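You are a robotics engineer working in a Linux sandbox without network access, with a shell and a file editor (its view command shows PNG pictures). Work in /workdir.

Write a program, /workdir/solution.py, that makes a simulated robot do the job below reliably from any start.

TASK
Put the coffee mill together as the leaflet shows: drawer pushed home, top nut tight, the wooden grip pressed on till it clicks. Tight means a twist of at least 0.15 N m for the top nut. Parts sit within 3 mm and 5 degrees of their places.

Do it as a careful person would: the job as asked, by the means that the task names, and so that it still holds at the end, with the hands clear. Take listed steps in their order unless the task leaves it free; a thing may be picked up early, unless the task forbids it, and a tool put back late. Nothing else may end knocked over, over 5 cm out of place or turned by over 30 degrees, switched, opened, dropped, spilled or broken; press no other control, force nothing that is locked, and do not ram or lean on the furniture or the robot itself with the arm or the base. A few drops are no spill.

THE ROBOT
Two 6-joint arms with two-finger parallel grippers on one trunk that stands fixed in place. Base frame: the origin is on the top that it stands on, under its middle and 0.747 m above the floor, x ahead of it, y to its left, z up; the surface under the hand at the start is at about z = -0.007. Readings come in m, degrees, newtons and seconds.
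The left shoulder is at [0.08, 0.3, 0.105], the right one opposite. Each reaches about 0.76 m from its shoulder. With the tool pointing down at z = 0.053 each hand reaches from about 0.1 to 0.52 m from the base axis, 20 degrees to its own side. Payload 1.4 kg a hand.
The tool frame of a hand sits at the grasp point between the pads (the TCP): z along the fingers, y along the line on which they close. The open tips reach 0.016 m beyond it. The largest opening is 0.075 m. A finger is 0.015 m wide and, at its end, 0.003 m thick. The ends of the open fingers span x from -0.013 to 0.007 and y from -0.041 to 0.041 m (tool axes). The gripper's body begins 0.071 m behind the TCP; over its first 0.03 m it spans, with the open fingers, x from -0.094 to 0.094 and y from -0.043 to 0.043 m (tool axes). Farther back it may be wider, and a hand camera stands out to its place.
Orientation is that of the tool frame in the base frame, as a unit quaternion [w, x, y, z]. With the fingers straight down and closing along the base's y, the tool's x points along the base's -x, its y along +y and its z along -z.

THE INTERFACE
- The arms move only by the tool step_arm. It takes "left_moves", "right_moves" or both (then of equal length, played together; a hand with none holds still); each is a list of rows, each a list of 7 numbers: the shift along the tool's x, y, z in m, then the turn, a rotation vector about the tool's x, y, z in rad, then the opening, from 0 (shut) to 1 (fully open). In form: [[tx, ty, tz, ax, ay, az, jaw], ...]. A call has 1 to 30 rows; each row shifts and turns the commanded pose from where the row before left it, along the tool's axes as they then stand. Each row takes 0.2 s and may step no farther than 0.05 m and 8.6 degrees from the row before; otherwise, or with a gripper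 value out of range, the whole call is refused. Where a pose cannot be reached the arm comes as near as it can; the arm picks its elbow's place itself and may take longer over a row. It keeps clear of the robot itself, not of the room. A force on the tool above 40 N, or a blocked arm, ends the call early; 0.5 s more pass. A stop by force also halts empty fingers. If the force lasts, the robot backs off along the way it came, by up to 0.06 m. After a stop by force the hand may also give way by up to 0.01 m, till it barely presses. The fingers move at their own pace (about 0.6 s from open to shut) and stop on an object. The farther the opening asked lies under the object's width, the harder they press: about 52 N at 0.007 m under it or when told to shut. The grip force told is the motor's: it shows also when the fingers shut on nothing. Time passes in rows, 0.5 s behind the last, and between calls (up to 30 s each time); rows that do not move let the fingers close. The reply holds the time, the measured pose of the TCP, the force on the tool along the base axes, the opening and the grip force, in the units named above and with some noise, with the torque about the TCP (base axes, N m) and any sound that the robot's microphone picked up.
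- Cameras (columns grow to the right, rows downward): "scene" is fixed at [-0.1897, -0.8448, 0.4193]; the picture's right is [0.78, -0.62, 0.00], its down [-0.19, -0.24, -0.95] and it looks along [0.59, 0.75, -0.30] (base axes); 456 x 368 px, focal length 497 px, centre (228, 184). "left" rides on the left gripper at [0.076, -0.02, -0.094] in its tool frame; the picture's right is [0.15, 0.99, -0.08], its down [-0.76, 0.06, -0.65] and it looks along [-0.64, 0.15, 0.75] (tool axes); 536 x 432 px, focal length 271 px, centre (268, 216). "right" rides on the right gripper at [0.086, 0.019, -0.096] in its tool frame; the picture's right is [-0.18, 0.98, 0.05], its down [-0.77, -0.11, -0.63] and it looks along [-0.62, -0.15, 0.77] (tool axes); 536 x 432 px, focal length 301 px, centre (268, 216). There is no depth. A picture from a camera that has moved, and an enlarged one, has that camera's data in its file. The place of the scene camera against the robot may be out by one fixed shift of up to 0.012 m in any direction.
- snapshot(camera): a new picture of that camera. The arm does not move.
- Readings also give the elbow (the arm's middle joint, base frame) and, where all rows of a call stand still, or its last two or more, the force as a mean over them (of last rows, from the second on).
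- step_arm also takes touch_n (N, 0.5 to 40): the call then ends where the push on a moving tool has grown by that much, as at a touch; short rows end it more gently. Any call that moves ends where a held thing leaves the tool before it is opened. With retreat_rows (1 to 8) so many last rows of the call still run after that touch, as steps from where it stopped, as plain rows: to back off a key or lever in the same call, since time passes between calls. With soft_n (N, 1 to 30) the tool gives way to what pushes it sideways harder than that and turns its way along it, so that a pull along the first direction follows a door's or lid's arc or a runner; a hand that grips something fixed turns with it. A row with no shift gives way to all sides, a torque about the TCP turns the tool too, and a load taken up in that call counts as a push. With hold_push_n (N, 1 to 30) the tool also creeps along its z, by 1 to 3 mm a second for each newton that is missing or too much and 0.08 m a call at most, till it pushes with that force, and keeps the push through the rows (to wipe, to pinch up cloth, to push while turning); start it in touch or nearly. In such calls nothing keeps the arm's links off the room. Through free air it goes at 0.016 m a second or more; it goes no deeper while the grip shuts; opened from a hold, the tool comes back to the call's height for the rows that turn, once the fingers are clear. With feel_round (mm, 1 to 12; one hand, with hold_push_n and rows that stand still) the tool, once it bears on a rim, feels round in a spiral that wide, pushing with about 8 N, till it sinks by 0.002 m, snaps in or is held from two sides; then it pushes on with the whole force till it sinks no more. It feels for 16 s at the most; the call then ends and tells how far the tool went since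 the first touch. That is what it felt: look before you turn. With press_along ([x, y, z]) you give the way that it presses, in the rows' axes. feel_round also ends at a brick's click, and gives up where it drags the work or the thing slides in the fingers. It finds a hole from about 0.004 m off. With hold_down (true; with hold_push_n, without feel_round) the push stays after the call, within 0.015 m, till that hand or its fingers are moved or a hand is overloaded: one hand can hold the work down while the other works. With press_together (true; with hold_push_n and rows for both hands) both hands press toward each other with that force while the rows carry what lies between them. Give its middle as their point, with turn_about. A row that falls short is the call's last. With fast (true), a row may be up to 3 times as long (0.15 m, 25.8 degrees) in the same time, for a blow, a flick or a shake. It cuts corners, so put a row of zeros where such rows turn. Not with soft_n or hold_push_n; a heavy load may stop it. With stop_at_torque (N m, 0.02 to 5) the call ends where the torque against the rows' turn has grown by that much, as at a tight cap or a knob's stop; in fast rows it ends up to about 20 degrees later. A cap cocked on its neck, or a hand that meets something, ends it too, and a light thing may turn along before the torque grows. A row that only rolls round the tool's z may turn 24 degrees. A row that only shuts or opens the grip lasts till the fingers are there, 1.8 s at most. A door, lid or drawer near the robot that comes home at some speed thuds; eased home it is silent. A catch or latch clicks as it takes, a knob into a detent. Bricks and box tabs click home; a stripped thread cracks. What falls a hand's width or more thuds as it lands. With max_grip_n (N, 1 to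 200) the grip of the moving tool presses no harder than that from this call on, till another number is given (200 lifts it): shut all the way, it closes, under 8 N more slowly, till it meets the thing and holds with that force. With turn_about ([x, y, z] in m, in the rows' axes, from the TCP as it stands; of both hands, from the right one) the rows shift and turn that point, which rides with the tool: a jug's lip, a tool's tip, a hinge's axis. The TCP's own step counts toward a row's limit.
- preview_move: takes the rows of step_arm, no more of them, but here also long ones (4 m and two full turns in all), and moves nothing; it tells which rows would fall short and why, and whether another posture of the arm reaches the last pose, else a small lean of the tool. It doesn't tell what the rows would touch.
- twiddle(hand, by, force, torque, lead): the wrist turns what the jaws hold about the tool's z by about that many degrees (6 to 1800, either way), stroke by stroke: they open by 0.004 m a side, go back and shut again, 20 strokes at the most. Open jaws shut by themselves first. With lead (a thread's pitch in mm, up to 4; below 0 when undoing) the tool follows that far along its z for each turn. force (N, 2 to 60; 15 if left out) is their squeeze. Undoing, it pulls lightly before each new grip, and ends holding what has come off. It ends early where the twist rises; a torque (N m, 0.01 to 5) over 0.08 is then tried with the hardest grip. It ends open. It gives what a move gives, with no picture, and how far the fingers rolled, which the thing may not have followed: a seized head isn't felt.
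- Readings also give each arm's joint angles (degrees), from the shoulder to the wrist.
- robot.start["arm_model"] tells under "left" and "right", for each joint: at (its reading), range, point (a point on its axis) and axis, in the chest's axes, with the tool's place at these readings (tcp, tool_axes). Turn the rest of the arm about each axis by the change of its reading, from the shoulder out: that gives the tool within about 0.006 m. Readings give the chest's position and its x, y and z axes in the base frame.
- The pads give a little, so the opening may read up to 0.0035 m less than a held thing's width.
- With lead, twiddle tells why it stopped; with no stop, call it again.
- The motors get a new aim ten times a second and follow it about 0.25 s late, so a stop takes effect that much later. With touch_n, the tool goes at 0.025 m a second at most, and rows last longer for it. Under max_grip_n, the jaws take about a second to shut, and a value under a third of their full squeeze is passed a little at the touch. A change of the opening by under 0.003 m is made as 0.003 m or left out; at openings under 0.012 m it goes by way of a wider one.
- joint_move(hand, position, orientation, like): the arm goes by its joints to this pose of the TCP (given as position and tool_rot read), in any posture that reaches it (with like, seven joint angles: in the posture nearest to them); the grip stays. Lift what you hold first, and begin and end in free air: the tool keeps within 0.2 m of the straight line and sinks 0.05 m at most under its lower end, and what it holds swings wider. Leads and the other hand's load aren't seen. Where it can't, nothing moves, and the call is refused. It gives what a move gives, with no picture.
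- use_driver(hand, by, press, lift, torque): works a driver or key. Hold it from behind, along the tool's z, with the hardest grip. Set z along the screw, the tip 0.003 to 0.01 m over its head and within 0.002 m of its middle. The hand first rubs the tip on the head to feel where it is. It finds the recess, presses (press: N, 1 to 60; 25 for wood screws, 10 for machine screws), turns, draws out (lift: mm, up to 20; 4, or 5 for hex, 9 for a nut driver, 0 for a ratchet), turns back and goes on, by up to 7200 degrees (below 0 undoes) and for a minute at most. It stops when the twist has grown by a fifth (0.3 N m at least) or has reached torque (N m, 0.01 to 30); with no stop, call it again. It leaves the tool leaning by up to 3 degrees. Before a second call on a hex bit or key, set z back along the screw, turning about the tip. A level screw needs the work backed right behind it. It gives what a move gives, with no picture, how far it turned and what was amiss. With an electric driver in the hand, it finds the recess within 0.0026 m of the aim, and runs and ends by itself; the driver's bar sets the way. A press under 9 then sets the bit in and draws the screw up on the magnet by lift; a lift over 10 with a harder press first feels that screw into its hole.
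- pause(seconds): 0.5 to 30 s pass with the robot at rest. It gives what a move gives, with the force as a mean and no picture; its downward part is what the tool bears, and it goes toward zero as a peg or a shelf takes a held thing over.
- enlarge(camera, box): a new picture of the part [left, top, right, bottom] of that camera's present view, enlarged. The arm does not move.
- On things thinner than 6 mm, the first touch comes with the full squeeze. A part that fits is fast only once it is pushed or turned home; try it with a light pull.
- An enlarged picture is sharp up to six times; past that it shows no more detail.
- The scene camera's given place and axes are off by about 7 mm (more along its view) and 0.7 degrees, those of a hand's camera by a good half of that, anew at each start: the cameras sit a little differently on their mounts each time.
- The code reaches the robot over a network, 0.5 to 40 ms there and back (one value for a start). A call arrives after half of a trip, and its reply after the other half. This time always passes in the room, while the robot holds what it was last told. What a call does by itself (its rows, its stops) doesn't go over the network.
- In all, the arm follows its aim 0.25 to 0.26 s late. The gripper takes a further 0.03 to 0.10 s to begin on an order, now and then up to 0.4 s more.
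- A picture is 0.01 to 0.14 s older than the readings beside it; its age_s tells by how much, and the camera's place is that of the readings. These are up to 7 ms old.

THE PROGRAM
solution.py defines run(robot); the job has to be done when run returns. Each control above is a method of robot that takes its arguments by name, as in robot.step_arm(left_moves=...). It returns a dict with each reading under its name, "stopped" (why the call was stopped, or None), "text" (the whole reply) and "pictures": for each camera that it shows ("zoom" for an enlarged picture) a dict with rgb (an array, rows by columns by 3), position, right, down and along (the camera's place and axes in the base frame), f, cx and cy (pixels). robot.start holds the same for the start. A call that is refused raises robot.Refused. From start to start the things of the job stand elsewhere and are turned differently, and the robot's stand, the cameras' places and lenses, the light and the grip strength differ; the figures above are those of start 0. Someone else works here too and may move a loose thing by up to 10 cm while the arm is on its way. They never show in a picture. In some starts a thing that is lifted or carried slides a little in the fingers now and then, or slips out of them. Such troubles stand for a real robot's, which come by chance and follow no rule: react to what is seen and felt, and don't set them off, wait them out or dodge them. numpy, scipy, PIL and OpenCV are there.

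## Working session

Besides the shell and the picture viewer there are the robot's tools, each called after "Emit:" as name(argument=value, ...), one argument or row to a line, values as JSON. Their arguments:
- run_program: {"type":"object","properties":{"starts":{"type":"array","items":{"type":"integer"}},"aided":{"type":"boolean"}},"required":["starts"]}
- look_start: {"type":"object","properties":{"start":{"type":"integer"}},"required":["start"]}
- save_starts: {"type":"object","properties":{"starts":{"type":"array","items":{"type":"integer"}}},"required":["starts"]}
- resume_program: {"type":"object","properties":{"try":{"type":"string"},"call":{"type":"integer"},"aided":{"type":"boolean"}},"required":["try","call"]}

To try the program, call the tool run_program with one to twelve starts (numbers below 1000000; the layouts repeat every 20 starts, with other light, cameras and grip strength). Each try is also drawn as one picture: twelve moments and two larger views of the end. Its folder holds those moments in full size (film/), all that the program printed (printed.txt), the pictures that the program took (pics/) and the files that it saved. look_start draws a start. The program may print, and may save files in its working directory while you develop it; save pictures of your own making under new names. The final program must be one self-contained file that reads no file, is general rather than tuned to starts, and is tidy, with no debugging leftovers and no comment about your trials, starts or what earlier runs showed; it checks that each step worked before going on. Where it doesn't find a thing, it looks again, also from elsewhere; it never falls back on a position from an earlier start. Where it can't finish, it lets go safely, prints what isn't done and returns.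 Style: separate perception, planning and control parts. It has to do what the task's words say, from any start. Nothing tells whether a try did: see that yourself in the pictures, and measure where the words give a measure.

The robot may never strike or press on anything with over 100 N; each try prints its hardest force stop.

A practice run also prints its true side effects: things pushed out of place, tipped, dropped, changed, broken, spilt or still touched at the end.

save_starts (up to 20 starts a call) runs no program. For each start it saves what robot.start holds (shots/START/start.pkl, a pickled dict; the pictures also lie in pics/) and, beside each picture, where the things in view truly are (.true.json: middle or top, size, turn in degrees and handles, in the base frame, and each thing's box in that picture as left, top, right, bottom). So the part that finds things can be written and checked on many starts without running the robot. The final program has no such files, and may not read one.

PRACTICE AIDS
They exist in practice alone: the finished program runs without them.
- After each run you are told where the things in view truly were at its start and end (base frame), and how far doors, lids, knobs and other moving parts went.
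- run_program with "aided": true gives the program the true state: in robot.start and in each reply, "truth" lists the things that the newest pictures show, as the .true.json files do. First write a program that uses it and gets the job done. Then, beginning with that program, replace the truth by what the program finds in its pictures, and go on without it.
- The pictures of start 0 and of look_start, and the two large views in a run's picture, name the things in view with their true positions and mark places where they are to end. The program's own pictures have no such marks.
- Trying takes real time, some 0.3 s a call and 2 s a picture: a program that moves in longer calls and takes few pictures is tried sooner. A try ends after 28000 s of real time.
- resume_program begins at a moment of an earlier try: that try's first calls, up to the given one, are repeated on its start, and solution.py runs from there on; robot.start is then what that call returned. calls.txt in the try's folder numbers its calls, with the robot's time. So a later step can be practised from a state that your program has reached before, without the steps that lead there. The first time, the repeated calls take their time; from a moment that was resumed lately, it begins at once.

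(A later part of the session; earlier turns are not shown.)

```bash
cd /workdir && ls -la . src dev tmp && wc -l src/*
```

```text
.:
total 52
drwxr-xr-x  9 agent agent 4096 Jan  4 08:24 .
drwxr-xr-x 22 root  root  4096 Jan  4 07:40 ..
-rw-r--r--  1 agent agent  481 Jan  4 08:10 build.py
drwxr-xr-x  3 agent agent 4096 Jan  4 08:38 dev
drwxr-xr-x  2 agent agent 4096 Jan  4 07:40 pics
-rwxr-xr-x  1 agent agent   66 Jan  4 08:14 py
drwxr-xr-x 21 agent agent 4096 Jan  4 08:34 runs
drwxr-xr-x 26 agent agent 4096 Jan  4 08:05 shots
-rw-r--r--  1 agent agent   66 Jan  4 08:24 solution.py
drwxr-xr-x  2 agent agent 4096 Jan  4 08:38 src
drwxr-xr-x  3 agent agent 4096 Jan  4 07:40 start0
drwxr-xr-x  2 agent agent 4096 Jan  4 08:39 tmp

dev:
total 124
drwxr-xr-x 3 agent agent  4096 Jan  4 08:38 .
drwxr-xr-x 9 agent agent  4096 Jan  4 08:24 ..
drwxr-xr-x 2 agent agent  4096 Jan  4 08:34 __pycache__
-rw-r--r-- 1 agent agent  2287 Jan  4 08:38 aid.py
-rw-r--r-- 1 agent agent  4162 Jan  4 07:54 ba0.py
-rw-r--r-- 1 agent agent  1346 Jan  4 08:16 draw.py
-rw-r--r-- 1 agent agent  1966 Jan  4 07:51 ex1.py
-rw-r--r-- 1 agent agent  3998 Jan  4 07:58 ex2.py
-rw-r--r-- 1 agent agent  1982 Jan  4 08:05 ex3.py
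-rw-r--r-- 1 agent agent  2061 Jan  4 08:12 ex4.py
-rw-r--r-- 1 agent agent  1509 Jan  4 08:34 ex5.py
-rw-r--r-- 1 agent agent  2220 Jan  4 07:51 kin.py
-rw-r--r-- 1 agent agent 66311 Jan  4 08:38 lib.py
-rw-r--r-- 1 agent agent  1283 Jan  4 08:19 logs.py

src:
total 96
drwxr-xr-x 2 agent agent  4096 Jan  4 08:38 .
drwxr-xr-x 9 agent agent  4096 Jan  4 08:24 ..
-rw-r--r-- 1 agent agent   492 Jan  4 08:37 00_head.py
-rw-r--r-- 1 agent agent  5764 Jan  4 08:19 10_geometry.py
-rw-r--r-- 1 agent agent  8566 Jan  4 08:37 20_solids.py
-rw-r--r-- 1 agent agent  2668 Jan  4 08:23 21_shapes.py
-rw-r--r-- 1 agent agent   857 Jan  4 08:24 22_gripper.py
-rw-r--r-- 1 agent agent 11490 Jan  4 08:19 30_calibration.py
-rw-r--r-- 1 agent agent 10892 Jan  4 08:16 32_fit.py
-rw-r--r-- 1 agent agent  1687 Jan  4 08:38 40_scene.py
-rw-r--r-- 1 agent agent  3352 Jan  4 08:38 48_grasps.py
-rw-r--r-- 1 agent agent 10705 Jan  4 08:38 50_planning.py
-rw-r--r-- 1 agent agent  9736 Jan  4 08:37 60_control.py

tmp:
total 624272
drwxr-xr-x 2 agent agent     4096 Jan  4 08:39 .
drwxr-xr-x 9 agent agent     4096 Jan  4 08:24 ..
-rw-r--r-- 1 agent agent      921 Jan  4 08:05 a.py
-rw-r--r-- 1 agent agent      700 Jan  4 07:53 b.py
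-rw-r--r-- 1 agent agent    92522 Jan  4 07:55 ba_005_start2.pkl
-rw-r--r-- 1 agent agent    83714 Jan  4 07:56 ba_005_start6.pkl
-rw-r--r-- 1 agent agent     2088 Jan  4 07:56 c.py
-rw-r--r-- 1 agent agent 51497529 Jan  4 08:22 cal_005_start2.pkl
-rw-r--r-- 1 agent agent 51490471 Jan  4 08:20 cal_005_start6.pkl
-rw-r--r-- 1 agent agent 49383013 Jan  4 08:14 cal_006_start6.pkl
-rw-r--r-- 1 agent agent 32026230 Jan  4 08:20 cal_009_start1.pkl
-rw-r--r-- 1 agent agent 32013930 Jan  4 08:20 cal_009_start13.pkl
-rw-r--r-- 1 agent agent 32017423 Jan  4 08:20 cal_009_start16.pkl
-rw-r--r-- 1 agent agent 32018197 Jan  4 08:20 cal_009_start6.pkl
-rw-r--r-- 1 agent agent 32027829 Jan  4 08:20 cal_009_start8.pkl
-rw-r--r-- 1 agent agent 32017911 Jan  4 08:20 cal_009_start9.pkl
-rw-r--r-- 1 agent agent      375 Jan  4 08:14 d.py
-rw-r--r-- 1 agent agent     5347 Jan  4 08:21 dims.py
-rw-r--r-- 1 agent agent      775 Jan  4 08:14 e.py
-rw-r--r-- 1 agent agent     1519 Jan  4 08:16 f.py
-rw-r--r-- 1 agent agent      781 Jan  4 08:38 g.py
-rw-r--r-- 1 agent agent     1555 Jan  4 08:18 h.py
-rw-r--r-- 1 agent agent    39158 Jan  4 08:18 lib18.py
-rw-r--r-- 1 agent agent    51393 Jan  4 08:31 m.png
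-rw-r--r-- 1 agent agent  3066356 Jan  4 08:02 m2.png
-rw-r--r-- 1 agent agent      647 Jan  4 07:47 mont.py
-rw-r--r-- 1 agent agent     2804 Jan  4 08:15 ortho.py
-rw-r--r-- 1 agent agent 47765655 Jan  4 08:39 scene_1.pkl
-rw-r--r-- 1 agent agent 47753355 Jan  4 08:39 scene_13.pkl
-rw-r--r-- 1 agent agent 47756848 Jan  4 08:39 scene_16.pkl
-rw-r--r-- 1 agent agent 47757622 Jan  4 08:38 scene_6.pkl
-rw-r--r-- 1 agent agent 47767254 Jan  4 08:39 scene_8.pkl
-rw-r--r-- 1 agent agent 47757336 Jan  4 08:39 scene_9.pkl
-rw-r--r-- 1 agent agent  2808943 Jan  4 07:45 scenes0.png
-rw-r--r-- 1 agent agent  1924457 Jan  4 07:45 scenes1.png
-rw-r--r-- 1 agent agent     4034 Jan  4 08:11 sv.py
-rw-r--r-- 1 agent agent      854 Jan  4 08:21 sz.py
-rw-r--r-- 1 agent agent    37980 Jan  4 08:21 truths.pkl
   17 src/00_head.py
  152 src/10_geometry.py
  187 src/20_solids.py
   44 src/21_shapes.py
   14 src/22_gripper.py
  221 src/30_calibration.py
  201 src/32_fit.py
   35 src/40_scene.py
   78 src/48_grasps.py
  176 src/50_planning.py
  194 src/60_control.py
 1319 total
```

```bash
cd /workdir && cat src/00_head.py src/10_geometry.py src/20_solids.py src/21_shapes.py src/22_gripper.py
```

```text
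"""Assembles the coffee mill with two soft arms and their hand cameras."""

import itertools
from dataclasses import dataclass, field

import cv2
import numpy as np
from numpy.linalg import norm
from scipy import ndimage, sparse
from scipy.sparse.csgraph import connected_components, dijkstra
from scipy.spatial import ConvexHull
from scipy.spatial.distance import cdist
from scipy.spatial.transform import Rotation


class Trouble(Exception):
    """A step can't be done, or didn't work."""
# ---------------------------------------------------------------------------
# Geometry and kinematics
# ---------------------------------------------------------------------------

DEG = np.pi / 180
MM = 1e-3
UP = np.array([0.0, 0.0, 1.0])
SIDES = {"left": 1.0, "right": -1.0}


def turn(axis, angle):
    """Homogeneous rotation(s) about the x (0), y (1) or z (2) axis."""
    angle = np.asarray(angle, float)
    out = np.zeros(angle.shape + (4, 4))
    i, j = (axis + 1) % 3, (axis + 2) % 3
    out[..., axis, axis] = out[..., 3, 3] = 1
    out[..., i, i] = out[..., j, j] = np.cos(angle)
    out[..., j, i] = np.sin(angle)
    out[..., i, j] = -out[..., j, i]
    return out


def shift(offset):
    """Homogeneous translation(s)."""
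    offset = np.asarray(offset, float)
    out = np.broadcast_to(np.eye(4), offset.shape[:-1] + (4, 4)).copy()
    out[..., :3, 3] = offset
    return out


def lifted(pose, height):
    return shift(np.multiply.outer(height, UP)) @ pose


def inverse(pose):
    out = np.zeros_like(pose)
    out[..., :3, :3] = np.swapaxes(pose[..., :3, :3], -1, -2)
    out[..., :3, 3:] = -out[..., :3, :3] @ pose[..., :3, 3:]
    out[..., 3, 3] = 1
    return out


def apply(pose, points):
    """Points (n, 3) or one point, carried by one pose or a stack of poses."""
    points = np.asarray(points, float)
    if points.ndim == 1:
        return pose[..., :3, :3] @ points + pose[..., :3, 3]
    return points @ np.swapaxes(pose[..., :3, :3], -1, -2) + pose[..., None, :3, 3]


def from_twist(twist):
    """Pose from a shift and a rotation vector."""
    out = shift(twist[:3])
    out[:3, :3] = cv2.Rodrigues(np.array(twist[3:6], float))[0]
    return out


def to_twist(pose):
    return np.r_[pose[:3, 3], Rotation.from_matrix(pose[:3, :3]).as_rotvec()]


def unit(vector):
    return vector / np.maximum(norm(vector, axis=-1, keepdims=True), 1e-12)


def wrap(angle, period=2 * np.pi):
    return (angle + period / 2) % period - period / 2


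def heading(vector):
    return np.arctan2(vector[..., 1], vector[..., 0])


def lean(pose):
    """Angle between a pose's z axis and the vertical."""
    return np.arccos(np.clip(pose[..., 2, 2], -1, 1))


def aligned(pose, axis):
    """The pose turned the shortest way, about its origin, till its z axis is `axis`."""
    cross = np.cross(pose[:3, 2], axis)
    angle = np.arctan2(norm(cross), pose[:3, 2] @ axis)
    out = pose.copy()
    out[:3, :3] = cv2.Rodrigues(unit(cross) * angle)[0] @ pose[:3, :3]
    return out


def between(start, end, count):
    """Poses along the straight way from start (left out) to end."""
    twist = to_twist(inverse(start) @ end)
    return np.array([start @ from_twist(twist * k / count) for k in range(1, count + 1)])


UPPER_ARM, FOREARM, FOREARM_BEND = 0.264, np.hypot(0.245, 0.06), np.arctan2(0.06, 0.245)
SHOULDER_OFFSET, WRIST_LINK = 0.02, 0.074
WRIST_TO_TCP = np.array([0.044, 0.0, 0.1663])
JOINT_MIN = np.array([-148, -88, 2, -88, -88, -118]) * DEG
JOINT_MAX = np.array([148, 118, 175, 88, 88, 118]) * DEG
ARM_BASES = {side: shift([0.06, 0.3 * sign, 0.105]) for side, sign in SIDES.items()}


def arm_points(q):
    """Shoulder, elbow, forearm end and wrist centre in the arm's own frame, for joint angles (..., 6)."""
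    pitch = np.stack([q[..., 1] * 0 + np.pi / 2, q[..., 1], q[..., 1] + q[..., 2] - FOREARM_BEND,
                      q[..., 1:4].sum(-1)], -1)
    lengths = np.array([SHOULDER_OFFSET, UPPER_ARM, FOREARM, WRIST_LINK])
    out, up = np.cumsum(lengths * np.sin(pitch), -1), np.cumsum(lengths * np.cos(pitch), -1)
    return np.stack([out * np.cos(q[..., :1]), out * np.sin(q[..., :1]), up], -1)


def tool_pose(q):
    """Forward kinematics; both arms use the same joint senses here."""
    return (shift(arm_points(q)[..., 3, :]) @ turn(2, q[..., 0]) @ turn(1, q[..., 1:4].sum(-1))
            @ turn(0, q[..., 4]) @ turn(2, q[..., 5]) @ shift(WRIST_TO_TCP))


def joints_for(pose):
    """Inverse kinematics, elbow up; NaN where the pose is out of reach."""
    wrist = apply(pose, -WRIST_TO_TCP)
    yaw = heading(wrist)
    local = turn(2, -yaw) @ pose
    pitch = np.arctan2(local[..., 0, 2], local[..., 2, 2]) % (2 * np.pi)
    out = np.hypot(wrist[..., 0], wrist[..., 1]) - SHOULDER_OFFSET - WRIST_LINK * np.sin(pitch)
    up = wrist[..., 2] - WRIST_LINK * np.cos(pitch)
    cosine = (out ** 2 + up ** 2 - UPPER_ARM ** 2 - FOREARM ** 2) / (2 * UPPER_ARM * FOREARM)
    bend = np.arccos(np.where(np.abs(cosine) < 0.985, cosine, np.nan))
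    shoulder = np.arctan2(out, up) - np.arctan2(FOREARM * np.sin(bend), UPPER_ARM + FOREARM * cosine)
    elbow = bend + FOREARM_BEND
    return np.stack([yaw, shoulder, elbow, pitch - shoulder - elbow,
                     -np.arcsin(np.clip(local[..., 1, 2], -1, 1)),
                     np.arctan2(local[..., 1, 0], local[..., 1, 1])], -1)


def jacobian(q, point):
    """Velocity of a point that rides on the tool, and the tool's spin, per joint."""
    shoulder, elbow, forearm, wrist = arm_points(q)
    frame = turn(2, q[0]) @ turn(1, q[1:4].sum())
    axes = np.array([UP, frame[:3, 1], frame[:3, 1], frame[:3, 1], frame[:3, 0],
                     (frame @ turn(0, q[4]))[:3, 2]])
    origins = np.array([np.zeros(3), shoulder, elbow, forearm, wrist, wrist])
    return np.vstack([np.cross(axes, point - origins).T, axes.T])


def gravity_torques(q):
    """Rough torque that the arm's own weight puts on each joint."""
    points = arm_points(q)
    middles = (points[1:] + points[:-1]) / 2
    hand = apply(tool_pose(q), [-0.04, 0, -0.11])
    torques = np.zeros(6)
    for last, (point, mass) in enumerate(zip([*middles, points[3], hand], [1.2, 0.9, 0.45, 0.35, 0.7]), 2):
        torques[:last] -= 9.81 * mass * jacobian(q, point)[2, :last]
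    return torques
# ---------------------------------------------------------------------------
# Shape models
#
# A solid gives its signed distance and samples of its edges. A sample is a row
# of: point, tangent, the normals of the two faces that meet there, whether the
# edge shows even when it isn't the outline, and its rounding radius.
# ---------------------------------------------------------------------------

def edge_rows(points, tangent, first, second, sharp, rounding=0.0):
    rows = np.zeros((len(points), 14))
    for at, values in zip((0, 3, 6, 9), (points, tangent, first, second)):
        rows[:, at:at + 3] = values
    rows[:, 12], rows[:, 13] = sharp, rounding
    return rows


def spaced(start, end):
    """Sample points on a line; long lines get them more thinly."""
    count = int(1.1 * (norm(end - start) / MM) ** 0.75 + 0.63)
    return start + np.outer((np.arange(count) + 0.5) / max(count, 1), end - start)


class Convex:
    """The convex hull of some corners (mm), optionally with rounded edges."""

    def __init__(self, corners, rounding=0.0):
        self.corners, self.rounding = np.array(corners, float) * MM, rounding * MM
        hull = ConvexHull(self.corners)
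        self.planes = hull.equations[np.unique(hull.equations.round(7) + 0.0, axis=0, return_index=True)[1]]
        touching = np.abs(self.corners @ self.planes[:, :3].T + self.planes[:, 3]) < 1e-7
        rows = []
        for i, j in itertools.combinations(range(len(self.corners)), 2):
            normals = self.planes[touching[i] & touching[j], :3]
            if len(normals) == 2:
                start, end = self.corners[[i, j]]
                rows.append(edge_rows(spaced(start, end), unit(end - start), *normals,
                                      normals[0] @ normals[1] < 0.8, self.rounding))
        self.edges = np.vstack(rows)

    def distance(self, points):
        return (points @ self.planes[:, :3].T + self.planes[:, 3]).max(-1) - self.rounding


class Block(Convex):
    """A box over three ranges (mm), optionally with a bore along the z axis."""

    def __init__(self, x, y, z, rounding=0.0, bore=0.0):
        ranges = [(min(r) + rounding, max(r) - rounding) for r in (x, y, z)]
        super().__init__(list(itertools.product(*ranges)), rounding)
        self.middle, self.half = self.corners.mean(0), np.ptp(self.corners, axis=0) / 2
        self.bore = bore * MM

    def distance(self, points):
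        beyond = np.abs(points - self.middle) - self.half
        signed = norm(np.maximum(beyond, 0), axis=-1) + np.minimum(beyond.max(-1), 0) - self.rounding
        return np.maximum(signed, self.bore - np.hypot(points[..., 0], points[..., 1])) if self.bore else signed


class Lathe:
    """A turned solid; its profile of (radius, height) in mm runs counter-clockwise."""
    FACETS = 72

    def __init__(self, profile, at=(0, 0, 0), tip=0.0, slot=None):
        self.profile = np.array(profile, float) * MM
        self.frame = shift(np.array(at) * MM) @ turn(0, tip)
        self.slot = slot
        self.steps = np.roll(self.profile, -1, 0) - self.profile
        normals = unit(self.steps)[:, ::-1] * [1, -1]
        rows = []
        for k, (corner, step) in enumerate(zip(self.profile, self.steps)):
            if corner[0] > 0:
                count = 4 * int(4.3 * (corner[0] / MM) ** 0.5)
                angles = (np.arange(count) + 0.5) * 2 * np.pi / count
                rows.append(edge_rows(self.spin(corner, angles), self.spin((1, 0), angles + np.pi / 2),
                                      self.spin(normals[k - 1], angles), self.spin(normals[k], angles),
                                      normals[k - 1] @ normals[k] < 0.8))
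            angles, half = np.arange(self.FACETS) * 2 * np.pi / self.FACETS, np.pi / self.FACETS
            for point in spaced(corner, corner + step):
                if point[0] > 0 and abs(normals[k, 0]) > 0.1:
                    rows.append(edge_rows(self.spin(point, angles), self.spin(unit(step), angles),
                                          self.spin(normals[k], angles - half),
                                          self.spin(normals[k], angles + half), False))
        self.edges = moved_edges(self.frame, np.vstack(rows))
        if slot:
            self.edges = self.edges[np.abs(self.edges[:, 1]) > slot * MM]

    @staticmethod
    def spin(point, angles):
        return np.c_[point[0] * np.cos(angles), point[0] * np.sin(angles), np.full(len(angles), point[1])]

    def distance(self, points):
        local = (points - self.frame[:3, 3]) @ self.frame[:3, :3]
        r = np.hypot(local[..., 0], local[..., 1])[..., None] - self.profile[:, 0]
        z = local[..., 2:] - self.profile[:, 1]
        dr, dz = self.steps.T
        along = np.clip((r * dr + z * dz) / (dr ** 2 + dz ** 2), 0, 1)
        on_axis = (self.profile[:, 0] == 0) & (dr == 0)
        size = np.sqrt(((r - along * dr) ** 2 + (z - along * dz) ** 2 + on_axis).min(-1))
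        crossings = ((z >= 0) != (z >= dz)) & ((z * dr - r * dz) * dz > 0)
        signed = np.where(crossings.sum(-1) % 2, -size, size)
        return np.maximum(signed, self.slot * MM - np.abs(local[..., 1])) if self.slot else signed


def moved_edges(pose, edges):
    out = edges.copy()
    out[:, :12] = (edges[:, :12].reshape(-1, 3) @ pose[:3, :3].T).reshape(-1, 12)
    out[:, :3] += pose[:3, 3]
    return out


def prism(outline_, heights):
    return Convex([(x, y, z) for x, y in outline_ for z in heights])


def hexagon(across, heights):
    """Corners of a hexagon with flats toward +x and -x, at each of the heights."""
    angles = (np.arange(6) + 0.5) * np.pi / 3
    return [(across / 3 ** 0.5 * np.cos(a), across / 3 ** 0.5 * np.sin(a), z) for z in heights for a in angles]


class Shape:
    """A union of solids."""

    def __init__(self, *solids):
        self.solids = solids
        kept = []
        for solid in solids:
            edges = solid.edges
            probe = edges[:, :3] + unit(edges[:, 6:9] + edges[:, 9:12]) * (edges[:, 13:] + 0.3 * MM)
            exposed = np.ones(len(edges), bool)
            for other in solids:
                if other is not solid:
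                    exposed &= other.distance(probe) > 0.27 * MM
            kept.append(edges[exposed])
        self.edges = np.vstack(kept)
        self.low = (self.edges[:, :3] - self.edges[:, 13:]).min(0)
        self.high = (self.edges[:, :3] + self.edges[:, 13:]).max(0)
        surface = self.edges[:, :3] + self.edges[:, 13:] * unit(self.edges[:, 6:9] + self.edges[:, 9:12])
        self.skin, apart = np.zeros((60, 3)), norm(surface, axis=1)
        for k in range(len(self.skin)):
            self.skin[k] = surface[apart.argmax()]
            apart = np.minimum(apart if k else np.inf, norm(surface - self.skin[k], axis=1))

    def distance(self, points):
        return np.min([solid.distance(points) for solid in self.solids], axis=0)


@dataclass(eq=False)
class Body:
    """A shape at some pose and scale."""
    shape: Shape
    pose: np.ndarray
    scale: float = 1.0

    def at(self, pose):
        return Body(self.shape, pose, self.scale)

    def point(self, local_mm):
        return apply(self.pose, np.array(local_mm, float) * MM * self.scale)

    def skin(self):
        """Points spread evenly over the body."""
        return apply(self.pose, self.shape.skin * self.scale)

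    def corners(self):
        return apply(self.pose, np.array(list(itertools.product(*zip(self.shape.low, self.shape.high)))) * self.scale)

    def distance(self, points):
        return self.shape.distance((points - self.pose[:3, 3]) @ self.pose[:3, :3] / self.scale) * self.scale

    def hides(self, points, eye):
        """Which of the points this body hides from the eye."""
        start = apply(inverse(self.pose), points) / self.scale
        way = apply(inverse(self.pose), eye) / self.scale - start
        length, way = norm(way, axis=1), unit(way) + 1e-12
        low, high = (self.shape.low - start) / way, (self.shape.high - start) / way
        gone = np.maximum(np.minimum(low, high).max(1), 0)
        end = np.minimum(np.maximum(low, high).min(1), length)
        hidden, live = np.zeros(len(points), bool), np.flatnonzero(gone < end)
        for count in range(45):
            if not len(live):
                break
            free = self.shape.distance(start[live] + gone[live, None] * way[live])
            hidden[live] = free < 0
            gone[live] += np.maximum(free, (0.6 + 0.08 * count) * MM)
            live = live[(free >= 0) & (gone[live] < end[live])]
        return hidden
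SHAPES = {
    "mill": Shape(
        Block((-62.7, 62.7), (-55, 62.7), (0, 13), 4),
        Block((-60.8, 60.8), (-60.8, 60.8), (79, 90), 2.5, bore=31),
        Block((-53, -29.5), (-53, 53), (13, 79)),
        Block((29.5, 53), (-53, 53), (13, 79)),
        Block((-29.5, 29.5), (-53, -44), (49, 79)),
        Block((-29.5, 29.5), (44, 53), (13, 79)),
        Lathe([(16, 79), (32, 79), (32, 90), (29.3, 90), (29.3, 101), (27.4, 103), (22.1, 103), (21, 101.9),
               (21, 90), (16, 90)], slot=4.5),
        Block((-29.5, 29.5), (-8, 8), (58, 68), bore=5.5),
        Lathe([(3.9, 58), (7, 58), (7, 68), (3.9, 68)])),
    "drawer": Shape(
        Block((-28.5, 28.5), (0, 7.3), (0, 34.7)),
        *(prism([(23.8 * side, 7.3), (28.3 * side, 7.3), (28.3 * side, 91), (26.3 * side, 96.8),
                 (23.8 * side, 96.8)], (0, 32.8)) for side in (1, -1)),
        Block((-23.8, 23.8), (92.1, 96.8), (0, 31)),
        Block((-23.8, 23.8), (7.3, 92.1), (0, 3.8)),
        Lathe([(0, 0), (3.2, 0), (3.2, 5), (7.4, 9.6), (7.4, 14.4), (4.5, 17.4), (0, 17.4)], (0, 0, 18.5), np.pi / 2)),
    "holder": Shape(Block((-28.6, 28.6), (-28.6, 28.6), (0, 24.7), 1.5)),
    "shaft": Shape(
        Lathe([(0, 0), (3, 0), (3, 20.7), (13.2, 20.7), (13.2, 24), (5.6, 47.6), (4.8, 47.6), (4.8, 118.5),
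               (0, 118.5)]),
        Convex(hexagon(7.6, (118.5, 127.4)) + hexagon(5.5, (129.9,))),
        Lathe([(0, 129.9), (2.9, 129.9), (2.9, 138.4), (1.9, 140), (0, 140)])),
    "ring": Shape(
        Lathe([(15, 0), (20.6, 0), (20.6, 21), (17.6, 21), (12.9, 2.6)]),
        Block((20, 27.5), (-2.6, 2.6), (3, 11)),
        Block((-27.5, -20), (-2.6, 2.6), (3, 11))),
    "hopper": Shape(
        Lathe([(30.3, 0), (33.7, 0), (33.7, 22.7), (39.1, 33), (42, 46), (42.9, 61), (40.8, 61), (40, 46), (37.1, 34),
               (30.3, 23)]),
        Lathe([(5.4, 39), (9.9, 39), (9.9, 50), (5.4, 50)])),
    "lid": Shape(Lathe([(5.5, 5.8), (37, 5.8), (37, 0), (39.5, 0), (39.5, 5.8), (43.7, 5.8), (43.7, 8.7), (11.4, 8.7),
                        (11.4, 22), (5.5, 22)])),
    "collar": Shape(Lathe([(5.2, 0), (14, 0), (14, 10.7), (6.3, 10.7), (5.2, 9.6)])),
    "crank": Shape(
        Lathe([(4.2, 0), (10.5, 0), (10.5, 11.2), (4.2, 11.2)]),
        Block((9, 74), (-5.5, 5.5), (0.3, 7.3), 0.8),
        Lathe([(0, 0), (8.3, 0), (8.3, 8.1), (2.9, 8.1), (2.9, 25.7), (1.8, 27.5), (0, 27.5)], (80.2, 0, 0))),
    "nut": Shape(Lathe([(0, 0), (8, 0), (8, 4.6), (11.7, 4.6), (11.7, 15.8), (10.1, 18.1), (0, 18.1)])),
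    "grip": Shape(Lathe([(0, 0), (8.5, 0), (8.1, 6), (11.5, 14), (12.9, 19.5), (13, 26), (10.2, 31.5), (5.2, 34.4),
                         (0, 34.4)])),
}
FINGER_SECTIONS = [  # tool z, then the ranges of x and of y from the pad outward (mm)
    (16, (-3, 5.8), (0, 2.7)), (-11, (-28, 7), (0.9, 6)), (-34, (-58, 7), (1.6, 16)), (-54, (-94, 7), (2.2, 23))]
FINGERS = [Shape(*(Convex([(x, sign * y, z) for z, xs, ys in pair for x in xs for y in ys])
                   for pair in itertools.pairwise(FINGER_SECTIONS))) for sign in (1, -1)]
PALM = Shape(Block((-98, 10), (-62, 62), (-86, -54)))
MOTOR = Shape(Lathe([(0, -195), (29, -195), (29, -86), (0, -86)], (-44, 0, 0)))
FULL_GAP = 75 * MM
TIP = 16 * MM  # how far the fingers reach beyond the TCP


def gripper_bodies(tool, gap):
    """The two fingers, the palm and the motor of a gripper."""
    fingers = [Body(shape, tool @ shift([0, sign * gap / 2, 0])) for shape, sign in zip(FINGERS, (1, -1))]
    return fingers + [Body(PALM, tool), Body(MOTOR, tool)]
```

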